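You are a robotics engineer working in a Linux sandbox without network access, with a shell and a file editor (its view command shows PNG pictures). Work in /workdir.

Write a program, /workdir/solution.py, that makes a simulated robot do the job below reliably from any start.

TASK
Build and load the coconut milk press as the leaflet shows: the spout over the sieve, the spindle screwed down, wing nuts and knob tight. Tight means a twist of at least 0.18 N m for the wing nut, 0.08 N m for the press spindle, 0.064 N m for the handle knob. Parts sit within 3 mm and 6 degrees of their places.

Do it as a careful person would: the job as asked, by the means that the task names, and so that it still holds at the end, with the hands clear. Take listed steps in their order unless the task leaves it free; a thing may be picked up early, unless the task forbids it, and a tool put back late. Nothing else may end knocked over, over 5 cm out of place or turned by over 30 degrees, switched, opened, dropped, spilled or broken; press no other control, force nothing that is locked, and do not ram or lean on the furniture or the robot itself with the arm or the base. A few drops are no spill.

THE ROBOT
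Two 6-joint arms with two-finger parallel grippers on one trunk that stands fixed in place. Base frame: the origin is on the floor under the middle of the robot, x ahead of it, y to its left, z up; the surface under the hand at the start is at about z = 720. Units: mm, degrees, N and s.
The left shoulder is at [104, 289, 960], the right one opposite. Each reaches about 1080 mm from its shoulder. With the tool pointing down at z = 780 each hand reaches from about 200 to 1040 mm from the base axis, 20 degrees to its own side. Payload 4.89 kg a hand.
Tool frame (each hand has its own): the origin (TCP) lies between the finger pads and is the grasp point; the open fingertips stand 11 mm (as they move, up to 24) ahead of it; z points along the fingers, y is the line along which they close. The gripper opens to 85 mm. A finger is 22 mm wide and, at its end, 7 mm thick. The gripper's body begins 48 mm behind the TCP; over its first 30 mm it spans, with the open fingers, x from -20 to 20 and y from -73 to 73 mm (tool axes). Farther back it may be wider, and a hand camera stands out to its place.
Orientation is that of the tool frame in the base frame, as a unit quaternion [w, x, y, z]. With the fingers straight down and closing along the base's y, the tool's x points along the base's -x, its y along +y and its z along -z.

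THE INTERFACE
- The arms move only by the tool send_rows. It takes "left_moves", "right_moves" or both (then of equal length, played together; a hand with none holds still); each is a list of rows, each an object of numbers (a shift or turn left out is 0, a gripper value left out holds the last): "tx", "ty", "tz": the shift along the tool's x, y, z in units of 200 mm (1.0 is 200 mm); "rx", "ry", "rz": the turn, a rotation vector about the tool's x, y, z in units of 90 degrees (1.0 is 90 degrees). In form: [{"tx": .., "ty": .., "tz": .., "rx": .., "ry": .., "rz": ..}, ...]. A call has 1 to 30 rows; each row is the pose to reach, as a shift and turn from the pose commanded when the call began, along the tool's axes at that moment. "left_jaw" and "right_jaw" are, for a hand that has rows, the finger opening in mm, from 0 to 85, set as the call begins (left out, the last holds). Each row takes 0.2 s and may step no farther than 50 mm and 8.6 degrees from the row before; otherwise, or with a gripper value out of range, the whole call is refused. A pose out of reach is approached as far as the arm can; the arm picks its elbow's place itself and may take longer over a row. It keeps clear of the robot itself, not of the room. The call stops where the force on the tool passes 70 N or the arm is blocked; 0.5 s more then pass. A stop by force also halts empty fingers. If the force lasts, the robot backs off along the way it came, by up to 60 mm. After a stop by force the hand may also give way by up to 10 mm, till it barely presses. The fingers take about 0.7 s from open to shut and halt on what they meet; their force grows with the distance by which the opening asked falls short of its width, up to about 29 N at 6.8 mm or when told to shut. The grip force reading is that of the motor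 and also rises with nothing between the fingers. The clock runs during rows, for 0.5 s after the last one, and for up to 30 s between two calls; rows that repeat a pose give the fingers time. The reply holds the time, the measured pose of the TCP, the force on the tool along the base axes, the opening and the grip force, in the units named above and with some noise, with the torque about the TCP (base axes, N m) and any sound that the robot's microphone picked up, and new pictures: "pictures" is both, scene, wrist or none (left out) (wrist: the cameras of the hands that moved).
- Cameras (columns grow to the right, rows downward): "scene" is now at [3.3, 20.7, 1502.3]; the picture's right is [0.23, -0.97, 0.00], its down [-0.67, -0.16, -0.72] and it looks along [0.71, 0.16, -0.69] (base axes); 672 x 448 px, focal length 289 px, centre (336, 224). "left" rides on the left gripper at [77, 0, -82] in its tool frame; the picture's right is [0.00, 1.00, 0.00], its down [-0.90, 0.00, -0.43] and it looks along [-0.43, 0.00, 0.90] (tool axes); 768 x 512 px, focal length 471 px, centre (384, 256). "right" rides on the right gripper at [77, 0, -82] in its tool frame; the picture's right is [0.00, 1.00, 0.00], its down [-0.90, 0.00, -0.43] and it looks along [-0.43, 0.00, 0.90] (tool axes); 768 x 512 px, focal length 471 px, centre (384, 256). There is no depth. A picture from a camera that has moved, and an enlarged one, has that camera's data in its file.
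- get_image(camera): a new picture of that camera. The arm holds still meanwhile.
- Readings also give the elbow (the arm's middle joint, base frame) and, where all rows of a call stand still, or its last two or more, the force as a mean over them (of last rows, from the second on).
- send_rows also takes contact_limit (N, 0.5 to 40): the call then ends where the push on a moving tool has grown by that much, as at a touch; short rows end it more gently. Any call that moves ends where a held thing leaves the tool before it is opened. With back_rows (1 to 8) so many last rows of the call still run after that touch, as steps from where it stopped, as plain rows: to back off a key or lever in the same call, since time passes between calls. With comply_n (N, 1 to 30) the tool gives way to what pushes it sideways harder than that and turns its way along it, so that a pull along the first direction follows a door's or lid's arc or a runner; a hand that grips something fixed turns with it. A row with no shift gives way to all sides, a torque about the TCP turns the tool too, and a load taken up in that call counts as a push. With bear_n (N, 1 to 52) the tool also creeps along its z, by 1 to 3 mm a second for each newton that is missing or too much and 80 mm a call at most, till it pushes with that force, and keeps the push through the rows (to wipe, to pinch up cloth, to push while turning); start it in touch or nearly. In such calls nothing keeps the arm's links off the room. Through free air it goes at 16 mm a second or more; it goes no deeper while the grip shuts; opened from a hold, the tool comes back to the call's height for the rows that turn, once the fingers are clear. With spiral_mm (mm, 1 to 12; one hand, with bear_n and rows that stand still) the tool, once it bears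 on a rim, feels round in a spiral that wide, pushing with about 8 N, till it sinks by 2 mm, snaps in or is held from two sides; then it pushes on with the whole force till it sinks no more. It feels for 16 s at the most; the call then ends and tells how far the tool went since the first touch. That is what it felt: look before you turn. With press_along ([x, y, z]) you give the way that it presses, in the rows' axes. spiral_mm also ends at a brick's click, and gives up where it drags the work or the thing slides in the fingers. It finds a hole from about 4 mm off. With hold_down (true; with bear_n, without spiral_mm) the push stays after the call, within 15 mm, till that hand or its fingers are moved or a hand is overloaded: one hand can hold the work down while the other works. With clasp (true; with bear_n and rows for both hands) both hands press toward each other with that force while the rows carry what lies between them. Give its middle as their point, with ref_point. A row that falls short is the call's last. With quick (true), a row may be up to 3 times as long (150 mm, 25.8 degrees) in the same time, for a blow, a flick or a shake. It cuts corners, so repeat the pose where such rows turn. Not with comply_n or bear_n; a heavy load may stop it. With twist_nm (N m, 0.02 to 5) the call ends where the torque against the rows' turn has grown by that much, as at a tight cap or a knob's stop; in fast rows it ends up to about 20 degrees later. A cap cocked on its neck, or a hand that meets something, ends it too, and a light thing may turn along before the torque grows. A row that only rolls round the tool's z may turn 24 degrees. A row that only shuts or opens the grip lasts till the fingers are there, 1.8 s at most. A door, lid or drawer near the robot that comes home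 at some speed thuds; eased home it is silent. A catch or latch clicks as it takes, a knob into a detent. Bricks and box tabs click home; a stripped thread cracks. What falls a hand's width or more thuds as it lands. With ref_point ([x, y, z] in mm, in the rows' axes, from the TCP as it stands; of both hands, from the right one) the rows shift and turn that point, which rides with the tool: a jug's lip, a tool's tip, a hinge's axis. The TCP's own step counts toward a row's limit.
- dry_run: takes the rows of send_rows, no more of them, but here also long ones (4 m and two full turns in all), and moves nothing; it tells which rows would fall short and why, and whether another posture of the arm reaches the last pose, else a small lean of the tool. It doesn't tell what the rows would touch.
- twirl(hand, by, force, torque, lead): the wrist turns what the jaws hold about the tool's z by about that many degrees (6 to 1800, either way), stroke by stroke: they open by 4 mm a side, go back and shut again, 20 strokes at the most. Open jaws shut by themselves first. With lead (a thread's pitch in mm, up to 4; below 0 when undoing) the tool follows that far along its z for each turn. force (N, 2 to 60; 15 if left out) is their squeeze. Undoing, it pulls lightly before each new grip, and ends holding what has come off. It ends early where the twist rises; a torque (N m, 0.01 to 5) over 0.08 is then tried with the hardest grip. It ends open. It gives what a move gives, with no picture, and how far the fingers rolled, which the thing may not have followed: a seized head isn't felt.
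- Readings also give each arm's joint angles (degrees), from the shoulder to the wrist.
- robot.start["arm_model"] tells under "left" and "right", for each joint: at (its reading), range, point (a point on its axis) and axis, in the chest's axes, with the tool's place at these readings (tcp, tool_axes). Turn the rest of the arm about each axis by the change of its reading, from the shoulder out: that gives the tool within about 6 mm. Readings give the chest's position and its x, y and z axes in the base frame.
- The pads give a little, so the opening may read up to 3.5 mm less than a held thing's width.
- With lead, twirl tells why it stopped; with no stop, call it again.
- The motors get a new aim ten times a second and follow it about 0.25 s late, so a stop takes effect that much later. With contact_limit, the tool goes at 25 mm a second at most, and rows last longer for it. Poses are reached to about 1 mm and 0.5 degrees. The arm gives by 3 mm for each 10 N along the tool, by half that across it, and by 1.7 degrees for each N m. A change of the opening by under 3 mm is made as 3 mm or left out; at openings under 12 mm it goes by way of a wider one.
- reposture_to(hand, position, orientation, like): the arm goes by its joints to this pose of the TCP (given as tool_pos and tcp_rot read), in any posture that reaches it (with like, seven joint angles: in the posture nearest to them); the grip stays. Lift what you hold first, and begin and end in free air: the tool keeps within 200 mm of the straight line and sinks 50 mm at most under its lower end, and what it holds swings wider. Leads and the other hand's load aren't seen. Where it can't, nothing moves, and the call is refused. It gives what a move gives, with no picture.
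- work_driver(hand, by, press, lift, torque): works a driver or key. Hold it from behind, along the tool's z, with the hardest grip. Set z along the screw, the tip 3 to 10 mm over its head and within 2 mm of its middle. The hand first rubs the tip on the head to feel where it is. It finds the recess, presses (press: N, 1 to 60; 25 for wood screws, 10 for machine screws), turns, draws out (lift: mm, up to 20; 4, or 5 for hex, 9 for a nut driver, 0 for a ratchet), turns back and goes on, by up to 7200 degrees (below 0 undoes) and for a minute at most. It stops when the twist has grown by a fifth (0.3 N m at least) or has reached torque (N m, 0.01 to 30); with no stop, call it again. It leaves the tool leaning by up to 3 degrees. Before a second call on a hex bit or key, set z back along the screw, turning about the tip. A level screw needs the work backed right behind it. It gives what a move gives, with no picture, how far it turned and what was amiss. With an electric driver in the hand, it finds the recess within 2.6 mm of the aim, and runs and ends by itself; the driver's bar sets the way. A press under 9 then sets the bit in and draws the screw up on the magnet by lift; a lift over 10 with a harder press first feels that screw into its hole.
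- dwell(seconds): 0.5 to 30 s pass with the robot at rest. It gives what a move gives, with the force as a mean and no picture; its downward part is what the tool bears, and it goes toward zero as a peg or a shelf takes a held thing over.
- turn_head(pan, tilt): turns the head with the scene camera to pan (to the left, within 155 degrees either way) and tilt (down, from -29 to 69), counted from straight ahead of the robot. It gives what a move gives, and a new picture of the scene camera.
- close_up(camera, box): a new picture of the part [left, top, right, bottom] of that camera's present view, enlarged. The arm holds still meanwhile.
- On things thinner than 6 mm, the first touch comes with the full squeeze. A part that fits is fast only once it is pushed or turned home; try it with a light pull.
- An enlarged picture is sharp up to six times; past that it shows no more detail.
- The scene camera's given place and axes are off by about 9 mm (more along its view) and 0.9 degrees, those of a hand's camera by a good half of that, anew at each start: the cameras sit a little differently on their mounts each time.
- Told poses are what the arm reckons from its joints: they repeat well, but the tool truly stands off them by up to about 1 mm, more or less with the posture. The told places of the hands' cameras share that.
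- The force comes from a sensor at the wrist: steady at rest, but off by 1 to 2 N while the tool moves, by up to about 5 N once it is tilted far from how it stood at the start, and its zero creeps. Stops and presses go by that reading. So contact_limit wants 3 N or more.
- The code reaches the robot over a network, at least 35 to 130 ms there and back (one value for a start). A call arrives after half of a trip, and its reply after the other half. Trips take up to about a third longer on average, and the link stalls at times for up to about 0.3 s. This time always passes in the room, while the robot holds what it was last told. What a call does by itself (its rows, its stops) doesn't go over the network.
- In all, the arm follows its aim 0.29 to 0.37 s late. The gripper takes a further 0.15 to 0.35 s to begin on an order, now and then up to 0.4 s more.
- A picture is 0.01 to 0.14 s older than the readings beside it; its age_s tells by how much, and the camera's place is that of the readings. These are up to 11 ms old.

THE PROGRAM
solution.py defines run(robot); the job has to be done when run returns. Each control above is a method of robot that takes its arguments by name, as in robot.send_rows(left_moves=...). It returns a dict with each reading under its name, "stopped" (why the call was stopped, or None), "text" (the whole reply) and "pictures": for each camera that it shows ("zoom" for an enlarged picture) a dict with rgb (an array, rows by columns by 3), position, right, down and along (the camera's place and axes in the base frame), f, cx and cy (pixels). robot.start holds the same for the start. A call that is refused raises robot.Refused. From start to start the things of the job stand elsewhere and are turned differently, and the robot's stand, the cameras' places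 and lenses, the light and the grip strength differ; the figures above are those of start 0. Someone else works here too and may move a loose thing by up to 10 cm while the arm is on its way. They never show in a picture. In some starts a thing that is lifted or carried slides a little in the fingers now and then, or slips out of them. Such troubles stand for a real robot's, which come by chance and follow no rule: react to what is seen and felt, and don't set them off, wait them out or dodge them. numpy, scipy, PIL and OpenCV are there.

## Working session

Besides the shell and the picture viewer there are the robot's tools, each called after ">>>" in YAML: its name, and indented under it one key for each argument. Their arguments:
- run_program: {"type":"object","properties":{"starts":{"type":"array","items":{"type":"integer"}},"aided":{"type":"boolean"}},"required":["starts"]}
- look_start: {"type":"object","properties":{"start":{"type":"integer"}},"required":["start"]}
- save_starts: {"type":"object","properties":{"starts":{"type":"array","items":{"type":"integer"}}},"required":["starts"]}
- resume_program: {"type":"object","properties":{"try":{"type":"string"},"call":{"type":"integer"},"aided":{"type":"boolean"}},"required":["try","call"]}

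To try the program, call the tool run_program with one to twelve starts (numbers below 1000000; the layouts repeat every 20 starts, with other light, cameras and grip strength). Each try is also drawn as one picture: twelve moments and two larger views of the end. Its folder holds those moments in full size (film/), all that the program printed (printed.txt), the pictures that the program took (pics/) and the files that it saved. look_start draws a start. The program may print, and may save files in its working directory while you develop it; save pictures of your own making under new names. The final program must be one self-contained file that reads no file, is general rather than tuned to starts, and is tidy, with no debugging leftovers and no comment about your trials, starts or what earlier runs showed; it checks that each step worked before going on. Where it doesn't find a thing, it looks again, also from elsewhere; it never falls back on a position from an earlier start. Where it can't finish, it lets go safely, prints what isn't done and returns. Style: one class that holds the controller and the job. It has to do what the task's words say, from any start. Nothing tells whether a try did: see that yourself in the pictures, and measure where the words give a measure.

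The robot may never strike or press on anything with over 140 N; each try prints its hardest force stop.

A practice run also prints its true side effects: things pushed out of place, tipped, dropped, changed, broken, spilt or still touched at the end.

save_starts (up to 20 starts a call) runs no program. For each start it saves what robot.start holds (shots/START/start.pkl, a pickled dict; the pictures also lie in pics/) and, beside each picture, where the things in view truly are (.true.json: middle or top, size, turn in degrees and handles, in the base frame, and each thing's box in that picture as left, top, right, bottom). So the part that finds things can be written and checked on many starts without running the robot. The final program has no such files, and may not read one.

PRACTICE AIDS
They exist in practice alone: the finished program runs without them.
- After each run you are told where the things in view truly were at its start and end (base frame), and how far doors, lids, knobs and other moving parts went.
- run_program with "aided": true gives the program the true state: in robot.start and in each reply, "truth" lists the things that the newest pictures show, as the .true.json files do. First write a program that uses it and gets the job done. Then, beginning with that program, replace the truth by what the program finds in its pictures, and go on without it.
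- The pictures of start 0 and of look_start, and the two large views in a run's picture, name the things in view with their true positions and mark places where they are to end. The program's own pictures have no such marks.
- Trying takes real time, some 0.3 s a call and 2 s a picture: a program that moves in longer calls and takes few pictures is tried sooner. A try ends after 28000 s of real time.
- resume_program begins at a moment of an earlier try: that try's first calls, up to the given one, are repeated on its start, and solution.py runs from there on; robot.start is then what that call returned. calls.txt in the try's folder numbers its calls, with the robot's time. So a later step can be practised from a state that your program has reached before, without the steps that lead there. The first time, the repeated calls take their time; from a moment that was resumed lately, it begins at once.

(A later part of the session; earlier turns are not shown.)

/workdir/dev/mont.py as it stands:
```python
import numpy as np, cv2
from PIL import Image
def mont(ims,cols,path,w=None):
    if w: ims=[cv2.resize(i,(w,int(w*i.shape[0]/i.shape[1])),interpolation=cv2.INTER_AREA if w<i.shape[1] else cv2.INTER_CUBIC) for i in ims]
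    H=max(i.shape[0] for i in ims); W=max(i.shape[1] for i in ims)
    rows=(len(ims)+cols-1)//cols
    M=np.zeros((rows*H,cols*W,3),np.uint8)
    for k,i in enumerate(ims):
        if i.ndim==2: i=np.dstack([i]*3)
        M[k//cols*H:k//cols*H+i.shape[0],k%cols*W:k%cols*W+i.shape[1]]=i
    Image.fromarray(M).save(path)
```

```bash
cd /workdir; sed -n 1,330p dev/src/e.py
```

```text
# ------------------------------------------------------------------------------------------- the robot

class PressBuilder:
    """Drives the arms and cameras, keeps track of the things on the table, and does the job.
    A setback that calls for a new attempt is raised as a RuntimeError."""

    def __init__(self, robot):
        self.robot, self.readings = robot, robot.start
        self.arms = {name: describe_arm(name, robot.start) for name in SIDES}
        for arm in self.arms.values():
            arm.aim = self.tool(arm)
            arm.eye = inv(arm.aim) @ arm.camera.told
        self.stand = None
        self.holder = None
        self.trays = {}
        self.loose = []     # things that lie about, with poses in the base frame
        self.built = {}     # things on the stand by their step's name, with poses in the stand's frame
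        self.refuted = []   # things that seemed to lie somewhere, but did not at a closer look

    # ---- readings and moves

    def reading(self, arm, name):
        return np.array(self.readings[f'{arm.name}_{name}'])

    def tool(self, arm):
        turn = Rotation.from_quat(np.roll(self.reading(arm, 'tcp_rot'), -1)).as_rotvec(degrees=True)
        return frame(self.reading(arm, 'tool_pos'), turn)

    def send(self, arm, poses, jaw=None, **options):
        """Takes the tool through the poses, one a row, and tells whether it got to the last."""
        arm.parked = False
        for first in range(0, len(poses), 30):
            some, rows, before = poses[first:first + 30], [], np.zeros(3)
            for pose in some:
                change = inv(arm.aim) @ pose
                turn = turn_of(change)
                before = turn - 360 * unit(turn) if norm(turn - before) > 180 else turn
                values = np.r_[change[:3, 3] / 200, before / 90].round(7).tolist()
                rows.append(dict(zip(('tx', 'ty', 'tz', 'rx', 'ry', 'rz'), values)))
            jaws = {f'{arm.name}_jaw': float(jaw)} if jaw is not None and first == 0 else {}
            self.readings = self.robot.send_rows(**{f'{arm.name}_moves': rows}, **jaws, **options)
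            stopped = self.readings['stopped']
            arm.aim = self.tool(arm) if stopped else some[-1]
            if arm.held and self.reading(arm, 'gripper_width') < arm.held.way.squeeze + 1.2:
                arm.held = None
                raise RuntimeError('it slipped out of the fingers')
            if stopped:
                return False
        return True

    def move(self, arm, *goals, step=45, jaw=None):
        """Goes through free air from goal to goal in straight lines."""
        poses = [self.tool(arm)]
        for goal in goals:
            poses += path(arm, poses[-1], goal, step) + [goal]
        arm.aim = poses[0]
        if not self.send(arm, poses[1:], jaw):
            raise RuntimeError(f'the {arm.name} arm was stopped: {self.readings["stopped"]}')

    def travel(self, arm, goal, jaw=None):
        """Goes to the goal, no higher than it takes to pass over everything."""
        if not self.other(arm).parked and goal is not arm.home:
            self.park(self.other(arm))
        start, solids, body = self.tool(arm), self.obstacles(), self.body(arm, jaw)
        rises = [(pose[2, 3], needed_rise(carry(pose, body), solids, 12, 12))
                 for pose in [start] + path(arm, start, goal, 15)]
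        height = max((z + rise for z, rise in rises if rise), default=0.0)
        corners = [raised(end, height - end[2, 3]) for end in (start, goal) if end[2, 3] < height]
        self.move(arm, *corners, goal, jaw=jaw)

    def other(self, arm):
        return next(one for one in self.arms.values() if one is not arm)

    def park(self, arm):
        self.travel(arm, arm.home, 85)
        arm.parked = True

    def view(self, arm, target, distance, roll, aside=0.0, jaw=None):
        """Brings the hand's camera to look at the target, from no lower than the hand has room."""
        goal = viewpoint(arm, target, distance, roll, aside)
        self.travel(arm, raised(goal, needed_rise(carry(goal, self.body(arm, jaw)), self.obstacles(), 12, 12)), jaw)

    def body(self, arm, jaw):
        """Points all over the hand and what it holds, in the tool's frame."""
        points = hand_points(max(self.reading(arm, 'gripper_width'), jaw or 0))
        return np.vstack([points, carry(arm.held.pose, arm.held.part.hull)]) if arm.held else points

    def lower(self, arm, goal, gently):
        """Goes down to the goal, slowly over the last stretch, and takes up the play of the joints there.
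        Stops at a touch."""
        for _ in range(4):
            arm.aim = self.tool(arm)
            slow = min(gently, arm.aim[2, 3] - goal[2, 3])
            poses = path(arm, arm.aim, goal, 5)
            if slow > 1.5:
                poses = path(arm, arm.aim, raised(goal, slow), 5) + path(arm, raised(goal, slow), goal, 1.5)
            if not self.send(arm, poses + [goal], contact_limit=4) or apart(self.tool(arm), goal) < 0.35:
                return

    def ease_down(self, arm, goal, depth):
        """Lowers the tool slowly to the goal and up to depth beyond. After a touch it goes on from where
        it has given way to, as long as that gains ground. Gives the height that is left."""
        before = self.tool(arm)[2, 3] - goal[2, 3]
        self.lower(arm, raised(goal, -depth), np.inf)
        left = self.tool(arm)[2, 3] - goal[2, 3]
        while 1.5 < left < before - 0.5:
            self.lower(arm, raised(self.tool(arm), -left - depth), np.inf)
            left, before = self.tool(arm)[2, 3] - goal[2, 3], left
        return left

    def lift(self, arm, height):
        """Goes straight up; where something is caught, the hand stops and opens."""
        arm.aim = self.tool(arm)
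        if not self.send(arm, path(arm, arm.aim, raised(arm.aim, height), 5), contact_limit=9):
            if arm.held:
                self.let_go(arm)
            raise RuntimeError('the hand caught on something')

    def set_jaws(self, arm, opening):
        self.send(arm, [arm.aim], opening)
        return float(self.reading(arm, 'gripper_width'))

    def let_go(self, arm):
        held, arm.held = arm.held, None
        self.set_jaws(arm, held.way.open)

    # ---- what stands where

    def press_solids(self, without=None):
        return np.vstack([STAND.solids] + [solids_at(thing.part.solids, thing.pose)
                                           for thing in self.built.values() if thing is not without])

    def back_of_work(self):
        """The far end of the stand and the trays, behind which the leaflet leans."""
        outlines = [carry(self.stand, lattice((-115, 115), (-140, 60), [0]))]
        outlines += [carry(tray, TRAY.edges[:, :3]) for tray in self.trays.values()]
        return np.vstack(outlines)[:, 0].max()

    def obstacles(self, without=None):
        solids = [solids_at(solid(0, 0, 2000, 2000), level(z=TABLE - 5))]
        solids += [solids_at(TRAY.solids, tray) for tray in self.trays.values()]
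        solids += [solids_at(thing.part.solids, thing.pose) for thing in self.loose if thing is not without]
        if self.holder is not None:
            solids.append(solids_at(HOLDER, self.holder))
        if self.stand is not None:
            solids.append(solids_at(self.press_solids(without), self.stand))
            solids.append(solids_at(solid(0, 270, 100, 220), level(self.back_of_work() + 145, self.stand[1, 3], TABLE)))
        return np.vstack(solids)

    def floor_at(self, pose):
        """The height of the surface under a pose."""
        heights = [TABLE]
        heights += [TABLE + TRAY_FLOOR for tray in self.trays.values()
                    if outside(pose[:3, 3], solids_at(TRAY.solids, tray)) < 0]
        if self.stand is not None:
            boards = solids_at(STAND.solids[:2], self.stand)
            heights += list(boards[outside(pose[:3, 3], boards) < 0, 8])
        return max(heights)

    def seat_of(self, step):
        """Where a step's part has to be let go: in the part that takes it, as near its place as that
        allows, or at the start of its thread."""
        place, screw = step.place.copy(), step.part.thread
        if step.base:
            base = self.built[step.base].pose
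            off = apart(base, place)
            place[:2, 3] += (base - place)[:2, 3] * max(1 - step.part.play / (off + 1e-9), 0.5 if step.part.play else 1)
            if step.part is HANDLE:
                place = place @ level(yaw=wrap(yaw_of(base), SPINDLE.period))
        return raised(self.stand @ place, screw.turns * screw.pitch if screw else 0.0)

    # ---- looking

    def look(self, arm, part=None, pose=None):
        """A picture of the hand's camera; enlarged to a part at its pose, if one is given."""
        if part is None:
            shot = self.robot.get_image(camera=arm.name)['pictures'][arm.name]
        else:
            pixels = project(arm.camera, carry(pose, part.hull), self.tool(arm) @ arm.eye @ arm.mount)
            rows, columns = arm.camera.free.shape
            half = np.clip(max(np.ptp(pixels.real) * rows / columns, np.ptp(pixels.imag)) / 2 + 35, rows / 9, rows / 2)
            half = np.array([half * columns / rows, half])
            middle = [(axis.min() + axis.max()) / 2 for axis in (pixels.real, pixels.imag)]
            middle = np.clip(middle, half, (columns, rows) - half)
            box = np.r_[middle - half, middle + half].round(1).clip(0).tolist()
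            shot = self.robot.close_up(camera=arm.name, box=box)['pictures']['zoom']
        picture = develop(shot, arm.mount)
        picture.tool = picture.told @ inv(arm.eye)
        for side in BOTH:
            finger = finger_points(float(self.reading(arm, 'gripper_width')), side)
            blank_out(picture, carry(picture.tool, finger[finger[:, 2] > -15]))
            blank_out(picture, carry(picture.tool, finger[abs(finger[:, 2] + 30) < 20]))
        if arm.held and part is None:
            blank_out(picture, carry(picture.tool @ arm.held.pose, arm.held.part.hull * 1.1))
        return picture

    def find_trays(self):
        """Finds the two teal trays roughly with the scene camera."""
        xs, ys = np.arange(350, 1150, 10), np.arange(-750, 750, 10)
        spots = lattice(xs, ys, [TABLE])
        for pan, tilt in ((0, 45), (15, 38), (-15, 52)):
            self.readings = self.robot.turn_head(pan=pan, tilt=tilt)
            picture = develop(self.readings['pictures']['scene'])
            colours, inside = sample(picture.rgb, project(picture, spots))
            teal = (has_tint(colours, TEAL) & inside).reshape(len(xs), len(ys))
            share = cv2.blur(teal.astype(np.float32), (29, 29), borderType=cv2.BORDER_CONSTANT).ravel()
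            first = share.argmax()
            second = (share * (abs(spots[:, 1] - spots[first, 1]) > 400)).argmax()
            if share[second] > 0.2:
                right, left = sorted((first, second), key=lambda index: spots[index, 1])
                self.trays = {'left': level(*spots[left]), 'right': level(*spots[right])}
                return
        raise RuntimeError('the trays are not to be seen')

    def find_stand(self, arm):
        """Looks for the stand between the trays, with whatever is built on it."""
        middle = level(*np.mean([tray[:3, 3] for tray in self.trays.values()], axis=0))
        for shift, roll in ((30, 0), (30, 120), (130, -60), (-70, 60)):
            self.view(arm, middle @ level(shift, 0, 60), 420, roll)
            picture = self.look(arm)
            for pose in detect(picture, STAND, middle, 220, lambda pose: TABLE):
                self.stand = pose
                if self.follow_stand(picture, (12, 12, 12)):
                    return
        raise RuntimeError('the stand is not to be seen')

    def follow_stand(self, picture, shift=(6, 6, 0), without=None):
        """Renews the stand's pose from a picture, and tells whether it is there."""
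        edges = np.vstack([STAND.edges] + [edges_at(thing.part.edges, thing.pose)
                                           for thing in self.built.values() if thing is not without])
        edges = in_sight(edges, self.press_solids(), (inv(self.stand) @ picture.pose)[:3, 3])
        edges = edges[trace(picture, edges_at(edges, self.stand))[2]]
        if len(edges) < 40:
            return False
        level_stand = level(*self.stand[:2, 3], TABLE, yaw_of(self.stand))
        rough = home_in(picture, edges, level_stand, shift, (0, 0, 2))
        fits = [fit(picture, edges, guess, (1, 1, 0.3, 0, 0, 0.2)) for guess in (level_stand, rough)]
        pose, support = fits[int(fits[1][1] > fits[0][1] + 0.08)]
        if support > 0.35:
            self.stand = pose
        return support > 0.35

    def calibrate_camera(self, arm):
        """Finds how the hand's camera sits on its mount, from pictures of the empty stand."""
        for rolls in ((-100, -100, -10, 80, 80), (120, 120, 30, -60, -60)):
            pictures, poses = [], []
            for roll, distance, aside in zip(rolls, (380, 380, 290, 380, 380), (-0.38, 0.38, 0, 0.38, -0.38)):
                self.view(arm, self.stand @ level(0, -20, 90), distance, roll, aside)
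                pictures.append(self.look(arm))
                rough = home_in(pictures[-1], STAND.edges, self.stand, (24, 24, 18), (0, 0, 3))
                poses.append(fit(pictures[-1], STAND.edges, rough, (5, 5, 5, 1, 1, 2))[0])
            pose, mount, support = calibrate(pictures, STAND.edges, poses)
            if support > 0.55:
                self.stand, arm.mount = pose, mount
                return
            self.find_stand(arm)
        raise RuntimeError(f'the {arm.name} camera does not agree with the arm')

    def survey(self, arm, middle, roll=0):
        """Looks at the table round a spot, and renews the places of the tray and of this hand's parts."""
        self.view(arm, middle, 410, roll, jaw=85)
        picture, tray = self.look(arm), self.trays[arm.name]
        if apart(middle, tray) < 50:
            self.trays[arm.name] = self.measure_tray(picture, tray)
        wanted = [step.part for step in STEPS if step.part.hand == arm.name and step.name not in self.built]
        for part in {id(part): part for part in wanted}.values():
            found, false = [], [thing.pose for thing in self.refuted if thing.part is part]
            for pose in detect(picture, part, level(*middle[:2, 3], TABLE + 2), 290, self.floor_at):
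                new = all(apart(pose, one) > 15 for one in found) and all(apart(pose, one) > 5 for one in false)
                if new and pose[0, 3] < self.back_of_work() + 20:
                    found.append(pose)
            if found:
                self.loose = [thing for thing in self.loose if thing.part is not part]
                self.loose += [Record(part=part, pose=pose) for pose in found[:sum(one is part for one in wanted)]]
            if found and part is SPINDLE:
                self.holder = found[0]

    @staticmethod
    def measure_tray(picture, tray):
        fits = [fit(picture, TRAY.edges, guess, (3, 3, 0, 0, 0, 1))
                for guess in (tray, home_in(picture, TRAY.edges, tray, (80, 80, 0), (0, 0, 90)))]
        pose, support = best_of(fits)
        return pose if support > 0.4 else tray

    def find(self, part):
        """A loose part of this kind. Looks on its tray first, then all over the table."""
        arm = self.arms[part.hand]
        tray, side = self.trays[arm.name], SIDES[arm.name]
        front = level(-200) @ self.stand
        for middle, roll in ((tray, 0), (tray, 140), (self.stand, -60 * side), (self.stand, 120 * side), (front, 0),
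                             (level(0, 200 * side) @ tray, 0), (self.trays[self.other(arm).name], 0)):
            self.survey(arm, middle, roll)
            things = [thing for thing in self.loose if thing.part is part]
            if things:
                return things[0]
        self.refuted = []
        raise RuntimeError('it is not to be seen')

    def inspect(self, arm, thing):
        """The pose of a part on the stand, as seen from where the hand is; None if it doesn't show."""
        part = thing.part
        if not self.follow_stand(self.look(arm), without=thing):
            self.find_stand(arm)
            return None
        expected = self.stand @ thing.pose
        picture = self.look(arm, part, expected)
        edges = in_sight(part.edges, solids_at(self.press_solids(thing), inv(thing.pose)),
                         (inv(expected) @ picture.pose)[:3, 3])
        turn = part.period / 2 if part.thread else min(part.period, 8)
        pose, support = measure(picture, Record(**{**vars(part), 'edges': edges}), expected, (8, 8, 8), (0, 0, turn))
        return pose if support > 0.3 else None

    def measure_held(self, arm):
        """Renews the pose of the held part in the fingers, where it may have slid."""
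        held = arm.held
        picture = self.look(arm, held.part, self.tool(arm) @ held.pose)
        pose, support = measure(picture, held.part, picture.tool @ held.pose, (12, 0, 12), (0, 16, 0), picture.tool)
        if support > 0.3:
            held.pose = inv(picture.tool) @ pose

    # ---- handling

    def pick_up(self, thing, way, places):
        """Takes a loose thing so that it can go to one of the places. Gives the arm and the index of
        that place, or None where no grip is free."""
        part = thing.part
        own = self.arms[part.hand]
        for _ in range(3):
            for arm in (own, self.other(own)):
                plan = plan_carry(arm, part, way, thing.pose, places, self.obstacles(thing))
```

```bash
cd /workdir; sed -n 330,610p dev/src/e.py; cat dev/wrap.py; cat build.sh lg.sh
```

```text
                plan = plan_carry(arm, part, way, thing.pose, places, self.obstacles(thing))
                if plan:
                    break
            else:
                return None
            hold, index = plan
            self.travel(arm, raised(thing.pose @ hold, part.height - way.tips + 35), way.open)
            picture = self.look(arm, part, thing.pose)
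            seen, support = measure(picture, part, thing.pose, (8, 8, 4), (0, 0, 20 if part is PAN else part.period / 2))
            if support < part.support:
                self.forget(thing)
                self.refuted.append(thing)
                raise RuntimeError('it is not where it was seen')
            change, thing.pose = inv(thing.pose) @ seen, seen
            if norm(change[:3, 3]) < 4 and norm(turn_of(change)) < 6:
                break
        goal = thing.pose @ hold
        self.move(arm, raised(goal, part.height - way.tips + 6))
        self.lower(arm, goal, 3)
        self.forget(thing)
        tool = self.tool(arm)
        if tool[2, 3] > goal[2, 3] + 2.5:
            raise RuntimeError('the fingers met something on the way down')
        if abs(self.set_jaws(arm, way.squeeze) - way.width) > 2.5:
            self.set_jaws(arm, way.open)
            raise RuntimeError('the fingers did not close on it')
        arm.held = Record(part=part, way=way, pose=inv(tool) @ thing.pose, source=thing.pose)
        self.lift(arm, 28)
        return arm, index

    def forget(self, thing):
        self.loose = [other for other in self.loose if other is not thing]

    def free_spots(self, part, near, without=None):
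        """Poses on the part's tray where it and the fingers have room, the nearest first."""
        tray, solids = self.trays[part.hand], self.obstacles(without)
        spots = carry(tray, lattice(ticks(110, 10), ticks(120, 10), [TRAY_FLOOR]))
        poses = [level(*spot, yaw_of(near)) for spot in sorted(spots, key=lambda spot: norm(spot - near[:3, 3]))]
        room = np.vstack([part.hull[::2], [(0, 0, 0)], carry(holding(part.grip, 0), part.grip.points)])
        return list(itertools.islice((pose for pose in poses if not needed_rise(carry(pose, room), solids, 8, 0)), 8))

    def set_down(self, arm, spot):
        """Puts the held part down at a free spot."""
        held = arm.held
        self.travel(arm, raised(spot @ inv(held.pose), 30))
        self.measure_held(arm)
        self.move(arm, raised(spot @ inv(held.pose), 28))
        self.lower(arm, raised(spot @ inv(held.pose), -2), 8)
        self.let_go(arm)
        self.loose.append(Record(part=held.part, pose=spot))
        self.lift(arm, held.part.height - held.way.tips + 15)

    def fetch(self, step):
        """Takes a step's part, after shifting it where it lies too close to something. Gives the arm
        and the turn of the part on its seat."""
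        part = step.part
        astray = [thing for thing in self.loose if thing.part is part and self.floor_at(thing.pose) > TABLE + TRAY_FLOOR]
        thing = astray[0] if astray else self.find(part)
        spacing = SPINDLE.period if part is HANDLE else 15 if part.thread else part.period or 15
        turns = [level(yaw=yaw) for yaw in range(0, 360, spacing)]
        places = [self.seat_of(step) @ turn for turn in turns]
        taken = self.pick_up(thing, part.grip, places)
        if not taken and part.high_grip:
            spots = self.free_spots(part, thing.pose, thing)
            shifted = self.pick_up(thing, part.high_grip, spots)
            if shifted:
                self.set_down(shifted[0], spots[shifted[1]])
                taken = self.pick_up(self.loose[-1], part.grip, places)
        if not taken:
            self.forget(thing)
            raise RuntimeError('no hand can get at it')
        return taken[0], turns[taken[1]]

    def put_in(self, arm, step, turn):
        """Brings the held part onto its seat and lets go. Where it meets a rim, it tries again all round."""
        held, part = arm.held, step.part
        for spread in (0.9, 1.6):
            for _ in range(2):
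                self.travel(arm, raised(self.seat_of(step) @ turn @ inv(held.pose), part.entry + 25))
                self.measure_held(arm)
                if self.follow_stand(self.look(arm)):
                    break
                self.find_stand(arm)
            else:
                raise RuntimeError('the stand does not show from over its place')
            goal = self.seat_of(step) @ turn @ inv(held.pose)
            fall = needed_rise(carry(goal, held.way.points), self.obstacles(), 2.5, 1.5)
            if fall > part.fall + 2 or posture(arm, goal)[1] < 2 or abs(posture(arm, goal)[0]) > ROLL_LIMIT + 6:
                raise RuntimeError('it lies badly in the fingers')
            goal, left = raised(goal, fall), max(part.entry - fall, 0)
            self.move(arm, raised(goal, left + 7))
            for shift in [(0, 0)] + [(spread * sine(90 - angle), spread * sine(angle)) for angle in range(0, 360, 60)]:
                self.lower(arm, level(*shift, left + 2.5) @ goal, 0)
                left = self.ease_down(arm, level(*shift) @ goal, 0 if fall else 2)
                if left < 2 or part is BEAM and left < part.entry - 8:
                    self.let_go(arm)
                    self.built[step.name] = Record(part=part, pose=inv(self.stand) @ self.seat_of(step) @ turn, turned=0.0)
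                    self.lift(arm, max(part.height - held.way.tips, 10) + 35)
                    return
            self.lift(arm, part.entry + 5)
        raise RuntimeError('it does not go into its place')

    def nudge(self, arm, step, pose):
        """Presses lightly on a part that the fingers can't get round, and drags it onto its seat."""
        part, seat = step.part, self.seat_of(step)
        start = level(*pose[:2, 3], seat[2, 3])
        plan = plan_carry(arm, part, part.push, start, [start], self.obstacles(self.built[step.name]))
        if plan is None:
            raise RuntimeError('no hand can get at it')
        self.travel(arm, raised(start @ plan[0], part.entry + 15), 0)
        self.lower(arm, raised(start @ plan[0], -3), 18)
        arm.aim, way = self.tool(arm), (seat - start)[:3, 3]
        way += 0.7 * way / max(norm(way), 0.7)
        self.send(arm, [level(*(share * way - UP)) @ arm.aim for share in (0, 0, 0.25, 0.5, 0.75, 1, 1)])
        self.lift(arm, part.entry + 15)

    def twist(self, arm, axis):
        """The torque about the vertical through a pose that acts on the hand."""
        lever = (self.tool(arm)[:3, 3] - axis[:3, 3]) / 1000
        return (self.reading(arm, 'wrist_torque') + np.cross(lever, self.reading(arm, 'contact_force')))[2]

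    def plan_screwing(self, step, arms):
        thing = self.built[step.name]
        place = self.stand @ level(*thing.pose[:2, 3], step.place[2, 3])
        plan = plan_turning(arms, step.part, place, self.obstacles(thing))
        if plan is None:
            raise RuntimeError('no hand can turn it')
        return plan

    def swing(self, plan, start, end, feed, rate, **options):
        """Turns the tool about a thread's axis from heading to heading while it sinks by feed, and tells
        whether it got there."""
        count = int(abs(end - start) / (rate if plan.upright else min(rate, 8))) + 1
        shares = np.linspace(0, 1, count + 1)[1:]
        heights = (1 - shares) * feed if feed > 0 else -shares * feed
        poses = [stance(plan, start + share * (end - start), height) for share, height in zip(shares, heights)]
        return self.send(plan.arm, poses, **options)

    def screw_down(self, arm, step):
        """Runs a part down its thread, stroke by stroke, and tightens it by the twist that is felt."""
        thing, part, screw, way = self.built[step.name], step.part, step.part.thread, step.part.grip
        plan, heading, snug, tight = self.plan_screwing(step, [arm]), None, False, False
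        most = max(thing.turned, 360 * screw.turns) + 720
        while not tight:
            if thing.turned > most:
                raise RuntimeError('it does not get tight')
            start = plan.first - (plan.first - yaw_of(self.stand @ thing.pose)) % 180 if part is NUT else plan.first
            end = max(plan.last, start - 45) if snug else plan.last
            feed = 0.0 if snug else screw.pitch * (start - end) / 360 + 0.3
            if heading is None:
                self.travel(arm, stance(plan, start, feed + 42), screw.open)
                self.lower(arm, stance(plan, start, feed), 3)
                if self.tool(arm)[2, 3] > stance(plan, start, feed)[2, 3] + 2:
                    raise RuntimeError('the fingers met something on the way down')
                self.send(arm, [stance(plan, start, feed)])
            else:
                self.swing(plan, heading, start, -feed, 23.5)
            idle_twist, idle_force = self.twist(arm, plan.axis), self.reading(arm, 'contact_force')
            try:
                if abs(self.set_jaws(arm, way.squeeze) - way.width) > 3:
                    raise RuntimeError('the fingers did not close on it')
                pull = (self.reading(arm, 'contact_force') - idle_force)[:2]
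                if norm(pull) > 1.5:
                    plan.axis = level(*(GIVE * pull).clip(-1.5, 1.5)) @ plan.axis
                    self.send(arm, [stance(plan, start, feed)])
                if snug:
                    for heading in np.arange(start - 2.5, end - 1, -2.5):
                        self.send(arm, [stance(plan, heading, 0)] * 2)
                        tight = self.twist(arm, plan.axis) - idle_twist > screw.twist
                        if tight:
                            break
                    snug = False
                else:
                    near_end = thing.turned + start - end > 360 * screw.turns - 90
                    snug = not self.swing(plan, start, end, feed, 6 if near_end else 23.5, twist_nm=screw.snug)
                    heading = start - (start + 10 - yaw_of(self.tool(arm))) % 360 + 10 if snug else end
                thing.turned += start - heading
                thing.pose = thing.pose @ level(yaw=heading - start)
                thing.pose[2, 3] = step.place[2, 3] + screw.pitch * max(screw.turns - thing.turned / 360, 0)
            finally:
                self.set_jaws(arm, screw.open)
            if snug:
                self.send(arm, [stance(plan, heading, 0)])
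        self.lift(arm, 42)
        if thing.turned < 360 * (screw.turns - 1):
            raise RuntimeError(f'it binds after {thing.turned / 360:.1f} turns')

    # ---- the job

    def check(self, arm, step, slack, rolls):
        """Makes sure that a part sits on its seat, from where the hand is (None) or with these rolls of
        the hand. Otherwise the part is dragged there, or counts as loose again."""
        thing, part, seen = self.built[step.name], step.part, None
        for roll in rolls:
            if roll is not None:
                self.view(arm, raised(self.stand @ thing.pose, part.height), 180, roll, jaw=85)
            pose = self.inspect(arm, thing)
            if pose is None:
                continue
            seen, seat = pose, self.seat_of(step)
            off = max(apart(seen, seat) * 2.8 / (slack if part.play else 2.8), abs(seen[2, 3] - (self.stand @ thing.pose)[2, 3]))
            askew = max(tilt_of(seen), abs(wrap(yaw_of(seen) - yaw_of(seat))) if part is PAN else 0)
            if off < 2.8 and askew < 4.5:
                seen = inv(self.stand) @ seen
                thing.pose = level(*seen[:2, 3], thing.pose[2, 3], yaw_of(seen))
                return
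        if part.thread and 1 < thing.turned / 360 < part.thread.turns + 2:
            return
        if seen is not None and part.push and apart(seen, seat) < 8:
            self.nudge(arm, step, seen)
        else:
            del self.built[step.name]
            self.loose += [Record(part=part, pose=seen)] if seen is not None else []
        raise RuntimeError('it does not sit right')

    def do(self, step, slack):
        """One attempt at a step, from the state that it is in."""
        arm, rolls = self.arms[step.part.hand], (0, -70, 70)
        if step.name not in self.built:
            arm, turn = self.fetch(step)
            self.put_in(arm, step, turn)
            rolls = (None, -70, 70)
        self.check(arm, step, slack, rolls)
        if step.part.thread:
            turner = self.plan_screwing(step, [arm, self.other(arm)]).arm
            if turner is not arm:
                self.check(turner, step, slack, (0, -70, 70))
            self.screw_down(turner, step)
            self.check(turner, step, slack, (None,))

    def clear_hands(self):
        """Puts down what the hands hold and takes them up from the work."""
        for arm in self.arms.values():
            if arm.held:
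                spots = [arm.held.source]
                if self.floor_at(arm.held.source) > TABLE + TRAY_FLOOR:
                    spots = self.free_spots(arm.held.part, arm.held.source) + spots
                self.set_down(arm, spots[0])
            if not arm.parked and self.tool(arm)[2, 3] < TABLE + 260:
                self.lift(arm, 40)

    def park_both(self):
        for arm in self.arms.values():
            self.park(arm)

    def prepare(self):
        self.park_both()
        self.find_trays()
        self.find_stand(self.arms['right'])
        for name in ('right', 'left'):
            self.calibrate_camera(self.arms[name])
            self.survey(self.arms[name], self.trays[name])

    def persist(self, name, attempt):
        """Repeats an attempt, which is given the slack that it may leave (mm), and tells whether it worked."""
        for count, slack in enumerate((1.8, 2.3, 2.8, 2.8, 2.8, 2.8)):
            try:
                if count:
                    self.clear_hands()
                attempt(slack)
                return True
            except (RuntimeError, self.robot.Refused) as setback:
                print(f'{name}: {setback}')
        return False

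    def run(self):
        to_do = list(STEPS)
        if self.persist('first look', lambda _: self.prepare()):
            while to_do and self.persist(to_do[0].name, lambda slack: self.do(to_do[0], slack)):
                to_do.pop(0)
        if to_do:
            self.persist('letting go', lambda _: self.clear_hands())
        self.persist('hands clear', lambda _: self.park_both())
        print('Not done: ' + ', '.join(step.name for step in to_do) if to_do else 'The press is built and loaded.')


def run(robot):
    PressBuilder(robot).run()


# ======== development logging ========
import time as _time, os as _os, traceback as _tb, pickle as _pk
_LOG = open('log.txt', 'w')
_S = Record(n=0, t=0.0, truth={}, depth=0, B=None)
_NM = {'catch beaker': BEAKER, 'milk sieve': SIEVE, 'drip pan': PAN, 'strainer dish': DISH, 'press cylinder': CYLINDER, 'coconut bundle': BUNDLE, 'wooden plunger': PLUNGER, 'cross beam': BEAM, 'turning handle': HANDLE, 'wing nut': NUT, 'press spindle': SPINDLE, 'handle knob': KNOB, 'press stand': STAND}
def _name(part):
    return next((n for n, p in _NM.items() if p.rings is part.rings), '?')
def _log(*a):
    _LOG.write('%4d %6.1f ' % (_S.n, _S.t) + ' ' * _S.depth + ' '.join(str(x) for x in a) + '\n'); _LOG.flush()
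def _p(P):
    return 'None' if P is None else '(%.1f %.1f %.1f y%.1f t%.1f)' % (*P[:3, 3], yaw_of(P), tilt_of(P))
def _v(v, n=1):
    return '[' + ' '.join('%.*f' % (n, x) for x in v) + ']'
class _Spy:
    def __init__(self, robot):
        self.r, self.start = robot, robot.start
    def __getattr__(self, name):
        def call(**k):
            try:
                r = getattr(self.r, name)(**k)
            except self.r.Refused as e:
                _log('REFUSED', name, e); raise
            _S.n += 1; _S.t = r.get('t', _S.t)
            if r.get('truth'):
                _S.truth = r['truth']
            if name == 'send_rows':
                h = 'left' if 'left_moves' in k else 'right'
                o = {a: b for a, b in k.items() if 'moves' not in a}
                snd = [l for l in r['text'].split('\n') if 'sound' in l.lower() or 'hear' in l.lower()]
                _log('>', h[0], len(k[h + '_moves']), o or '', _v(r[h + '_tool_pos']), 'j7=%.0f' % r[h + '_joint angles'][-1], 'w=%.1f' % r[h + '_gripper_width'], 'F' + _v(r[h + '_contact_force']), 'T' + _v(r[h + '_wrist_torque'], 2), ('STOP ' + str(r['stopped'])[11:75]) if r['stopped'] else '', *snd)
            else:
                _log('>', name, k.get('camera', ''))
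            return r
        return call if name != 'Refused' else self.r.Refused
def _overlay(picture, edges, pose, tag):
    im = np.ascontiguousarray(picture.rgb[..., ::-1].astype(np.uint8))
    px, _, sh, _ = trace(picture, outline(edges_at(edges, pose), picture.pose[:3, 3]))
    for q in px[sh]:
        cv2.circle(im, (int((q.real - .5) * 16), int((q.imag - .5) * 16)), 20, (0, 255, 0), -1, cv2.LINE_AA, 4)
    _os.makedirs('ov', exist_ok=True)
    cv2.imwrite('ov/%04d_%s.jpg' % (_S.n, tag), im, [cv2.IMWRITE_JPEG_QUALITY, 80])
def _true(part, pose):
    c = [t for t in _S.truth if t['name'] == _name(part)]
    if not c or pose is None:
        return ''
    t = min(c, key=lambda t: norm(np.array(t['centre'][:2]) - pose[:2, 3]))
    P = level(*t['centre'][:2], t['foot_top_z'][0], t['yaw']) @ level(0, {'drip pan': 17, 'press stand': 40}.get(t['name'], 0))
    return 'TRUE ' + _p(P) + ' tilt %s' % t.get('tilt')
_fit0, _measure0 = fit, measure
def fit(*a):
    r = _fit0(*a); _S.last = r; _S.edges = a[1]
    return r
def measure(picture, part, expected, *a, **k):
    r = _measure0(picture, part, expected, *a, **k)
    _log('measure', _name(part), 'exp', _p(expected), 'got', _p(r[0]), 'sup %.2f' % r[1], _true(part, expected))
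    _overlay(picture, part.edges, r[0], _name(part).split()[-1])
    with open('measures.pkl', 'ab') as f:
        _pk.dump(dict(n=_S.n, mount=inv(picture.told) @ picture.pose, free=cv2.imencode('.png', picture.free)[1], name=_name(part), edges=part.edges, expected=expected, a=a, k=k, got=r, truth=[t for t in _S.truth if t['name'] == _name(part)], tool=picture.tool), f)
    return r
_detect0 = detect
def detect(picture, part, middle, radius, floor_at):
    r = _detect0(picture, part, middle, radius, floor_at)
    with open('detects.pkl', 'ab') as f:
        _pk.dump(dict(n=_S.n, mount=inv(picture.told) @ picture.pose, free=cv2.imencode('.png', picture.free)[1], name=_name(part), middle=middle, radius=radius, got=r, truth=[t for t in _S.truth if t['name'] == _name(part)], tool=picture.tool, trays=dict(_S.B.trays), stand=_S.B.stand), f)
    return r
def _wrap(name):
    f0 = getattr(PressBuilder, name)
    def f(self, *a, **k):
        _S.B = self
        c0 = _time.process_time()
        _log(name.upper(), *[x.name for x in a if hasattr(x, 'name')], *[_name(x.part) for x in a if hasattr(x, 'part') and not hasattr(x, 'name')])
        _S.depth += 1
        try:
            r = f0(self, *a, **k)
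        except RuntimeError as e:
            _log('!!', name, e); raise
        finally:
            _S.depth -= 1
        if name in ('follow_stand', 'calibrate_camera'):
            _log('stand', r, _p(self.stand), 'sup %.2f' % _S.last[1], _true(STAND, self.stand))
        if name == 'follow_stand':
            _overlay(a[0], _S.edges, self.stand, 'stand')
        if name == 'calibrate_camera':
            _log('mount', _v(a[0].mount[:3, 3], 2), _v(turn_of(a[0].mount), 2))
        if name == 'survey':
            _log('loose', *['%s %s' % (_name(t.part).split()[-1], _p(t.pose)) for t in self.loose if t.part.hand == a[0].name], 'tray', _p(self.trays[a[0].name]))
        if name == 'measure_held' and a[0].held:
            _log('held', _v(a[0].held.pose[:3, 3]), _v(turn_of(a[0].held.pose)))
        return r
    setattr(PressBuilder, name, f)
for _n in _WRAPPED if '_WRAPPED' in globals() else ('find_trays find_stand follow_stand calibrate_camera survey inspect measure_held pick_up set_down fetch put_in feel_in screw_down check do clear_hands park set_upright nudge take_off reseat drag_stand').split():
    if hasattr(PressBuilder, _n):
        _wrap(_n)
_run0 = run
def run(robot):
    try:
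        _run0(_Spy(robot))
    except Exception:
        _log(_tb.format_exc()); raise
    finally:
        _log('END cpu %.0f' % _time.process_time())
cd /workdir; cat dev/src/[a-e].py > solution.py; if [ "$1" != final ]; then cat dev/wrap.py >> solution.py; fi; python3 -m py_compile solution.py && wc -l solution.py
# lg.sh RUN FROM TO [width]  (call numbers)
awk -v a=$2 -v b=$3 '$1>=a && $1<=b' $(ls -d /workdir/runs/$1* | tail -1)/log.txt | grep -v '> get_image\|> close_up\|FOLLOW_STAND\|MEASURE_HELD\|INSPECT\|!! do\|!! fetch' | sed -e "s/{'\(left\|right\)_jaw': \([0-9.]*\)}/jaw\2/; s/{'contact_limit': \([0-9.]*\)}/cl\1/; s/(\(left\|right\) hand): the force on the tool changed by.*/touch/; s/ t0.0)/)/g; s/ tilt 0$//; s/  */ /g" | cut -c1-${4:-170}
```

```bash
cd /workdir; cat dev/off.py; cat dev/om.py; ls runs | tail -12; bash lg.sh 030_start52 0 40; bash lg.sh 030_start58 30 75
```

```text
import time,pickle,sys,glob,json
exec(''.join(open(f'/workdir/dev/src/{k}.py').read() for k in 'abcde'))
from mont import mont
NM={'catch beaker':BEAKER,'milk sieve':SIEVE,'drip pan':PAN,'strainer dish':DISH,'press cylinder':CYLINDER,'coconut bundle':BUNDLE,'wooden plunger':PLUNGER,'cross beam':BEAM,'turning handle':HANDLE,'wing nut':NUT,'press spindle':SPINDLE,'handle knob':KNOB,'press stand':STAND}
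def loadpic(f):
    j=dict(json.load(open(f[:-4]+'.json'))); j['rgb']=cv2.imread(f)[...,::-1].copy(); return j
def records(pat):
    for run in sorted(glob.glob(f'/workdir/runs/{pat}*')):
        try: f=open(run+'/measures.pkl','rb')
        except OSError: continue
        while True:
            try: m=pickle.load(f)
            except EOFError: break
            m['run']=run; m['id']=run.split('/')[-1].replace('_start','/')+':%d'%m['n']
            if m['edges'].shape[1]==9: m['edges']=np.c_[m['edges'],np.zeros(len(m['edges']))]
            m['true']=None
            if m['truth']:
                t=min(m['truth'],key=lambda t:norm(np.array(t['centre'][:2])-m['expected'][:2,3]))
                m['true']=level(*t['centre'][:2],t['foot_top_z'][0],t['yaw'])@level(0,17 if t['name']=='drip pan' else 0); m['tilt']=t.get('tilt',0)
            m.setdefault('kind','held' if len(m['a'])>2 else 'stand' if m['a'][0][2]==8 else 'hover')
            yield m
_IDX={}
def picfile(run,n):
    if run not in _IDX:
        ns=[int(l.split()[0]) for l in open(run+'/log.txt') if any('> '+k in l for k in ('get_image','close_up','turn_head'))]
        fs=sorted((f for f in glob.glob(run+'/pics/*.png') if '/000_' not in f),key=lambda f:int(f.split('/')[-1].split('_')[0]))
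        _IDX[run]=dict(zip(ns,fs))
        if len(ns)!=len(fs): print('count',run,len(ns),len(fs))
    return _IDX[run][n]
def shot_of(m): return loadpic(picfile(m['run'],m['n']))
def picture_of(m):
    p=develop(shot_of(m),m['mount']); p.free=cv2.imdecode(m['free'],0); p.tool=m['tool']; return p
def over(m,p,edges,pose,txt='',gamma=1):
    im=(255*(shot_of(m)['rgb']/255.)**gamma).astype(np.uint8)
    px,_,sh,_=trace(p,outline(edges_at(edges,pose),p.pose[:3,3]))
    for q in px[sh]: cv2.circle(im,(int((q.real-.5)*16),int((q.imag-.5)*16)),20,(0,255,0),-1,cv2.LINE_AA,4)
    im=im[::-1,::-1].copy(); cv2.putText(im,m['id']+' '+txt,(5,28),0,1,(255,255,0),2); return im
def detects(pat):
    for run in sorted(glob.glob(f'/workdir/runs/{pat}*')):
        try: f=open(run+'/detects.pkl','rb')
        except OSError: continue
        while True:
            try: m=pickle.load(f)
            except EOFError: break
            m['run']=run; m['id']=run.split('/')[-1].replace('_start','/')+':%d'%m['n']
            m['trues']=[level(*t['centre'][:2],t['foot_top_z'][0],t['yaw'])@level(0,{'drip pan':17,'press stand':40}.get(t['name'],0)) for t in m['truth']]
            yield m
import sys,glob,cv2
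from mont import mont
run=sorted(glob.glob(f'/workdir/runs/{sys.argv[1]}*'))[-1]
cols=int(sys.argv[2]); w=int(sys.argv[3]); ims=[]
fs=sorted(glob.glob(run+'/ov/*.jpg'))
for a in sys.argv[4:]:
    for f in fs:
        b=f.split('/')[-1][:-4]
        if (a.isdigit() and int(b[:4])==int(a)) or (not a.isdigit() and a in b):
            im=cv2.imread(f)[::-1,::-1,::-1].copy(); cv2.putText(im,b,(5,28),0,1,(255,255,0),2); ims.append(im)
mont(ims,cols,'/workdir/v/a.png',w=w)
027_start23
027_start33
028_start21
028_start23
028_start33
029_start23
030_start40
030_start47
030_start48
030_start49
030_start52
030_start58
 0 0.0 PARK left
 1 2.7 > l 10 jaw85.0 [559.8 560.3 1080.1] j7=-30 w=85.2 F[0.1 -0.4 0.0] T[0.06 0.03 0.00] 
 1 2.7 PARK right
 2 5.0 > r 8 jaw85.0 [560.2 -560.2 1079.5] j7=-31 w=85.2 F[0.0 -0.4 -0.3] T[0.04 0.00 0.02] 
 2 5.0 FIND_TRAYS
 3 6.2 > turn_head 
 3 6.2 FIND_STAND right
 4 9.9 > r 14 [773.0 -33.4 1101.1] j7=0 w=85.2 F[-0.4 -0.2 -0.1] T[0.03 -0.05 0.03] 
 6 14.8 > r 16 [780.0 2.5 1101.3] j7=123 w=85.2 F[-0.7 -0.1 0.0] T[0.00 -0.08 0.00] 
 8 21.2 > r 23 [858.9 -82.9 1089.4] j7=-62 w=85.2 F[-0.6 0.3 0.1] T[-0.04 -0.04 0.00] 
 10 26.1 > r 16 [694.7 18.9 1102.4] j7=63 w=85.2 F[0.4 -0.7 -0.2] T[0.11 0.04 0.01] 
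 11 26.1 !! find_stand the stand is not to be seen
 11 26.1 CLEAR_HANDS
 11 26.1 PARK left
 12 28.3 > l 2 jaw85.0 [559.8 560.2 1079.7] j7=-31 w=85.2 F[0.1 0.0 -0.1] T[0.00 0.04 0.01] 
 12 28.3 PARK right
 13 32.0 > r 15 jaw85.0 [559.5 -560.8 1078.7] j7=-31 w=85.2 F[-0.1 0.1 -0.4] T[0.00 -0.01 0.03] 
 13 32.0 FIND_TRAYS
 14 33.1 > turn_head 
 14 33.1 FIND_STAND right
 15 36.7 > r 14 [771.0 -31.9 1097.3] j7=-0 w=85.2 F[-0.3 0.0 -0.4] T[-0.01 -0.06 0.00] 
 17 41.8 > r 16 [779.9 2.2 1102.7] j7=124 w=85.2 F[-0.9 -0.1 0.0] T[0.00 -0.10 0.01] 
 19 48.1 > r 23 [860.0 -81.8 1089.1] j7=-63 w=85.2 F[-0.4 0.1 -0.2] T[-0.01 -0.04 0.00] 
 21 53.0 > r 16 [694.2 17.6 1102.9] j7=63 w=85.2 F[0.3 -0.3 0.1] T[0.05 0.01 0.02] 
 22 53.0 !! find_stand the stand is not to be seen
 22 53.0 CLEAR_HANDS
 22 53.0 PARK left
 23 55.1 > l 2 jaw85.0 [559.9 560.0 1080.4] j7=-31 w=85.2 F[0.3 -0.4 0.3] T[0.07 0.06 -0.01] 
 23 55.1 PARK right
 24 58.8 > r 15 jaw85.0 [561.0 -560.2 1079.3] j7=-31 w=85.2 F[0.3 -0.1 -0.1] T[0.02 0.03 0.04] 
 24 58.8 FIND_TRAYS
 25 59.9 > turn_head 
 25 59.9 FIND_STAND right
 26 63.4 > r 14 [773.8 -33.2 1098.6] j7=0 w=85.2 F[0.1 -0.6 0.0] T[0.10 0.00 0.01] 
 28 68.3 > r 16 [780.6 2.2 1102.1] j7=123 w=85.2 F[-0.6 0.1 -0.1] T[0.00 -0.05 0.00] 
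 30 74.6 > r 23 [859.1 -82.2 1088.9] j7=-63 w=85.2 F[-0.8 0.1 0.3] T[-0.01 -0.08 0.00] 
 32 79.5 > r 16 [693.7 18.2 1102.6] j7=63 w=85.2 F[0.1 -0.4 -0.5] T[0.07 0.00 0.04] 
 33 79.5 !! find_stand the stand is not to be seen
 33 79.5 CLEAR_HANDS
 33 79.5 PARK left
 34 81.5 > l 2 jaw85.0 [560.2 559.9 1080.0] j7=-31 w=85.2 F[-0.2 -0.4 -0.3] T[0.05 -0.01 0.01] 
 34 81.5 PARK right
 35 85.2 > r 15 jaw85.0 [560.1 -560.2 1080.7] j7=-30 w=85.2 F[-0.1 -0.4 -0.2] T[0.08 -0.01 0.03] 
 35 85.2 FIND_TRAYS
 36 86.2 > turn_head 
 36 86.2 FIND_STAND right
 37 89.9 > r 14 [770.3 -32.0 1100.7] j7=0 w=85.2 F[-0.1 -0.4 0.0] T[0.07 -0.03 0.02] 
 39 95.0 > r 16 [780.1 2.6 1101.9] j7=123 w=85.2 F[-0.7 -0.2 0.2] T[0.03 -0.08 0.02] 
 30 58.1 stand None (880.6 84.0 720.0 y91.5) sup 0.88 TRUE (880.0 83.3 720.0 y91.0)
 30 58.1 mount [0.05 0.30 5.24] [-0.32 0.12 0.46]
 30 58.1 SURVEY left
 31 62.3 > l 14 jaw85.0 [799.3 413.0 1031.4] j7=-0 w=85.1 F[-0.4 -0.6 -1.2] T[0.08 -0.06 0.00] 
 32 62.3 loose beaker (725.3 337.3 724.0 y-0.0) pan (910.6 462.2 724.0 y-94.1) dish (905.8 332.0 724.0 y-0.0) cylinder (751.0 500.6 724.0 y-0.0) bundle (726.0 334.4 724.0
 32 62.3 DO catch beaker
 32 62.3 FETCH catch beaker
 32 62.3 SURVEY left
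 33 65.2 > l 2 jaw85.0 [788.2 405.5 1030.6] j7=-0 w=85.1 F[0.6 1.1 -1.2] T[-0.15 0.10 0.01] 
 34 65.2 loose beaker (725.4 337.4 724.0 y-0.0) sieve (806.5 334.1 724.0 y-0.0) pan (910.5 462.4 724.0 y-89.8) dish (905.8 332.1 724.0 y-0.0) cylinder (751.0 500.5 724.0 
 34 65.2 PICK_UP catch beaker
 35 70.3 > l 7 jaw64.0 [731.4 337.1 817.8] j7=-4 w=64.4 F[0.4 -1.9 -1.7] T[0.21 0.17 -0.10] 
 36 70.3 measure catch beaker exp (725.4 337.4 724.0 y-0.0) got (725.8 337.2 724.0 y-0.0) sup 0.79 TRUE (726.0 337.0 724.0 y-97.0)
 37 71.7 > l 2 [732.0 337.3 789.0] j7=-4 w=64.4 F[0.4 -1.8 -1.3] T[0.20 0.13 -0.08] 
 38 74.3 > l 9 cl4 [732.8 337.3 765.3] j7=-4 w=64.4 F[0.3 -1.6 -0.9] T[0.18 0.11 -0.08] 
 39 75.4 > l 2 cl4 [732.8 337.4 765.4] j7=-3 w=64.4 F[-0.1 -1.8 -1.7] T[0.20 0.10 -0.08] 
 40 76.6 > l 2 cl4 [732.0 337.1 764.3] j7=-4 w=64.4 F[0.3 -1.1 -1.5] T[0.11 0.12 -0.05] 
 41 77.7 > l 2 cl4 [732.1 337.3 765.6] j7=-4 w=64.4 F[0.1 -1.8 -2.2] T[0.19 0.15 -0.10] 
 42 79.3 > l 1 jaw49.0 [733.1 337.4 765.9] j7=-4 w=54.4 F[0.3 -1.8 -1.6] T[0.20 0.14 -0.09] 
 43 81.2 > l 6 cl9 [732.7 337.2 793.1] j7=-4 w=54.4 F[0.2 -1.8 -2.9] T[0.20 0.18 -0.09] 
 43 81.2 PUT_IN left catch beaker
 44 88.0 > l 30 [969.6 85.8 977.0] j7=-166 w=54.4 F[-0.5 1.7 0.3] T[-0.21 -0.02 -0.11] 
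 45 89.8 > l 5 [969.9 86.0 803.1] j7=-166 w=54.4 F[-0.2 1.6 -0.3] T[-0.19 -0.02 -0.10] 
 46 89.8 measure catch beaker exp (975.9 85.7 761.6 y-178.2 t0.5) got (976.8 85.6 761.6 y-178.2 t0.5) sup 0.71 TRUE (977.0 86.0 761.0 y85.0)
 46 89.8 held [-10.4 0.1 40.9] [-0.0 156.0 -0.0]
 47 89.8 stand False (880.6 84.0 720.0 y91.5) sup 0.71 TRUE (880.0 83.3 720.0 y91.0)
 47 89.8 FIND_STAND left
 48 96.4 > l 26 [808.7 124.6 1098.1] j7=-0 w=54.0 F[0.0 0.2 -0.7] T[-0.03 -0.02 0.00] 
 49 96.4 stand True (880.6 84.1 720.2 y91.4) sup 0.78 TRUE (880.0 83.3 720.0 y91.0)
 50 104.3 > l 26 [970.1 86.3 803.5] j7=-166 w=54.0 F[-0.4 1.0 -0.5] T[-0.11 -0.04 -0.05] 
 51 104.3 measure catch beaker exp (977.0 85.2 761.9 y-178.2 t0.2) got (979.6 83.8 761.8 y-178.4 t5.0) sup 0.73 TRUE (978.0 85.0 759.0 y82.0) tilt 5
 51 104.3 held [-8.0 1.6 42.1] [0.5 160.4 -3.3]
 52 104.3 stand False (880.6 84.1 720.2 y91.4) sup 0.14 TRUE (880.0 83.3 720.0 y91.0)
 52 104.3 FIND_STAND left
 53 111.0 > l 26 [807.9 123.2 1098.1] j7=-0 w=54.0 F[-0.1 -0.4 -1.0] T[0.06 -0.01 0.01] 
 54 111.0 stand True (880.5 84.1 720.1 y91.5) sup 0.77 TRUE (880.0 83.3 720.0 y91.0)
 54 111.0 !! put_in the stand does not show from over its place
 54 111.0 CLEAR_HANDS
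 54 111.0 SET_DOWN left
 55 115.4 > l 10 [734.0 337.3 795.2] j7=-5 w=54.0 F[0.5 -0.8 -1.6] T[0.09 0.10 -0.01] 
 56 115.4 measure catch beaker exp (728.3 336.9 752.6 y-0.1 t0.7) got (728.3 337.0 752.6 y-0.1 t0.7) sup 0.72 TRUE (728.0 337.0 752.0 y-100.0) tilt 1
 56 115.4 held [-8.1 1.6 42.1] [0.5 160.4 -3.3]
 57 117.0 > l 2 [732.3 337.4 795.2] j7=-5 w=54.0 F[0.4 -1.4 -1.8] T[0.16 0.12 -0.07] 
 58 120.1 > l 12 cl4 [732.6 337.3 766.9] j7=-5 w=54.0 F[0.4 -1.0 0.0] T[0.08 0.10 -0.01] STOP row 12 touch
 59 121.5 > l 1 jaw64.0 [732.6 337.3 766.9] j7=-5 w=64.0 F[0.3 -1.2 -1.0] T[0.13 0.09 -0.03] 
 60 123.6 > l 7 cl9 [733.1 337.2 799.8] j7=-5 w=64.0 F[0.6 -0.5 -2.0] T[0.03 0.18 -0.02] 
 61 126.2 > l 9 cl9 [732.8 337.3 840.0] j7=-5 w=64.0 F[0.5 -1.0 -1.2] T[0.09 0.13 -0.04] 
 61 126.2 DO catch beaker
 61 126.2 FETCH catch beaker
 61 126.2 SURVEY left
 62 128.2 > l 6 jaw85.0 [789.0 405.5 1030.2] j7=0 w=84.7 F[0.6 0.0 -1.0] T[0.00 0.08 0.01] 
 63 128.2 loose beaker (726.1 337.5 724.0 y-0.0) sieve (806.9 334.5 724.0 y-0.0) pan (910.7 462.5 724.0 y-98.7) dish (905.9 332.2 724.0 y-0.0) cylinder (751.1 500.7 724.0
 63 128.2 PICK_UP catch beaker
 64 134.6 > l 7 jaw64.0 [719.2 337.1 818.4] j7=-4 w=64.0 F[-0.9 1.6 0.4] T[-0.17 -0.10 -0.09] 
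 65 134.6 measure catch beaker exp (726.1 337.5 724.0 y-0.0) got (726.5 336.8 724.0 y-0.0) sup 0.92 TRUE (726.0 337.0 724.0 y-100.0)
 66 136.1 > l 2 [720.0 336.0 788.9] j7=-5 w=64.0 F[0.3 1.5 1.2] T[-0.19 0.12 -0.08] 
 67 138.7 > l 9 cl4 [720.0 337.0 765.2] j7=-5 w=64.0 F[-0.4 1.3 0.8] T[-0.14 0.00 -0.07] 
 68 140.7 > l 1 jaw49.0 [720.0 336.9 765.3] j7=-4 w=54.0 F[0.0 1.2 0.5] T[-0.14 0.01 -0.06] 
 69 142.7 > l 6 cl9 [720.0 336.9 792.8] j7=-4 w=54.0 F[-0.6 1.2 -0.1] T[-0.13 -0.07 -0.07] 
 69 142.7 PUT_IN left catch beaker
 70 147.3 > l 19 [969.4 85.7 802.2] j7=14 w=54.0 F[-0.3 1.5 0.3] T[-0.17 0.01 -0.08] 
 71 147.3 measure catch beaker exp (975.9 85.4 760.8 y1.2 t0.3) got (975.5 85.6 760.8 y1.2 t0.3) sup 0.77 TRUE (976.0 85.0 760.0 y-99.0)
 71 147.3 held [11.2 0.0 40.1] [-0.3 -156.0 0.0]
 72 147.3 stand True (881.0 83.7 720.2 y91.4) sup 0.73 TRUE (880.0 83.3 720.0 y91.0)
 73 149.2 > l 2 [970.9 85.7 786.0] j7=14 w=54.0 F[-0.1 1.1 0.3] T[-0.13 0.03 -0.06] 
 74 150.5 > l 3 cl4 [971.2 85.6 780.2] j7=13 w=54.0 F[-0.5 1.5 0.0] T[-0.18 -0.02 -0.09] 
 75 151.7 > l 2 cl4 [970.1 85.8 781.0] j7=14 w=54.0 F[-0.1 1.3 0.1] T[-0.15 0.03 -0.08] 
```

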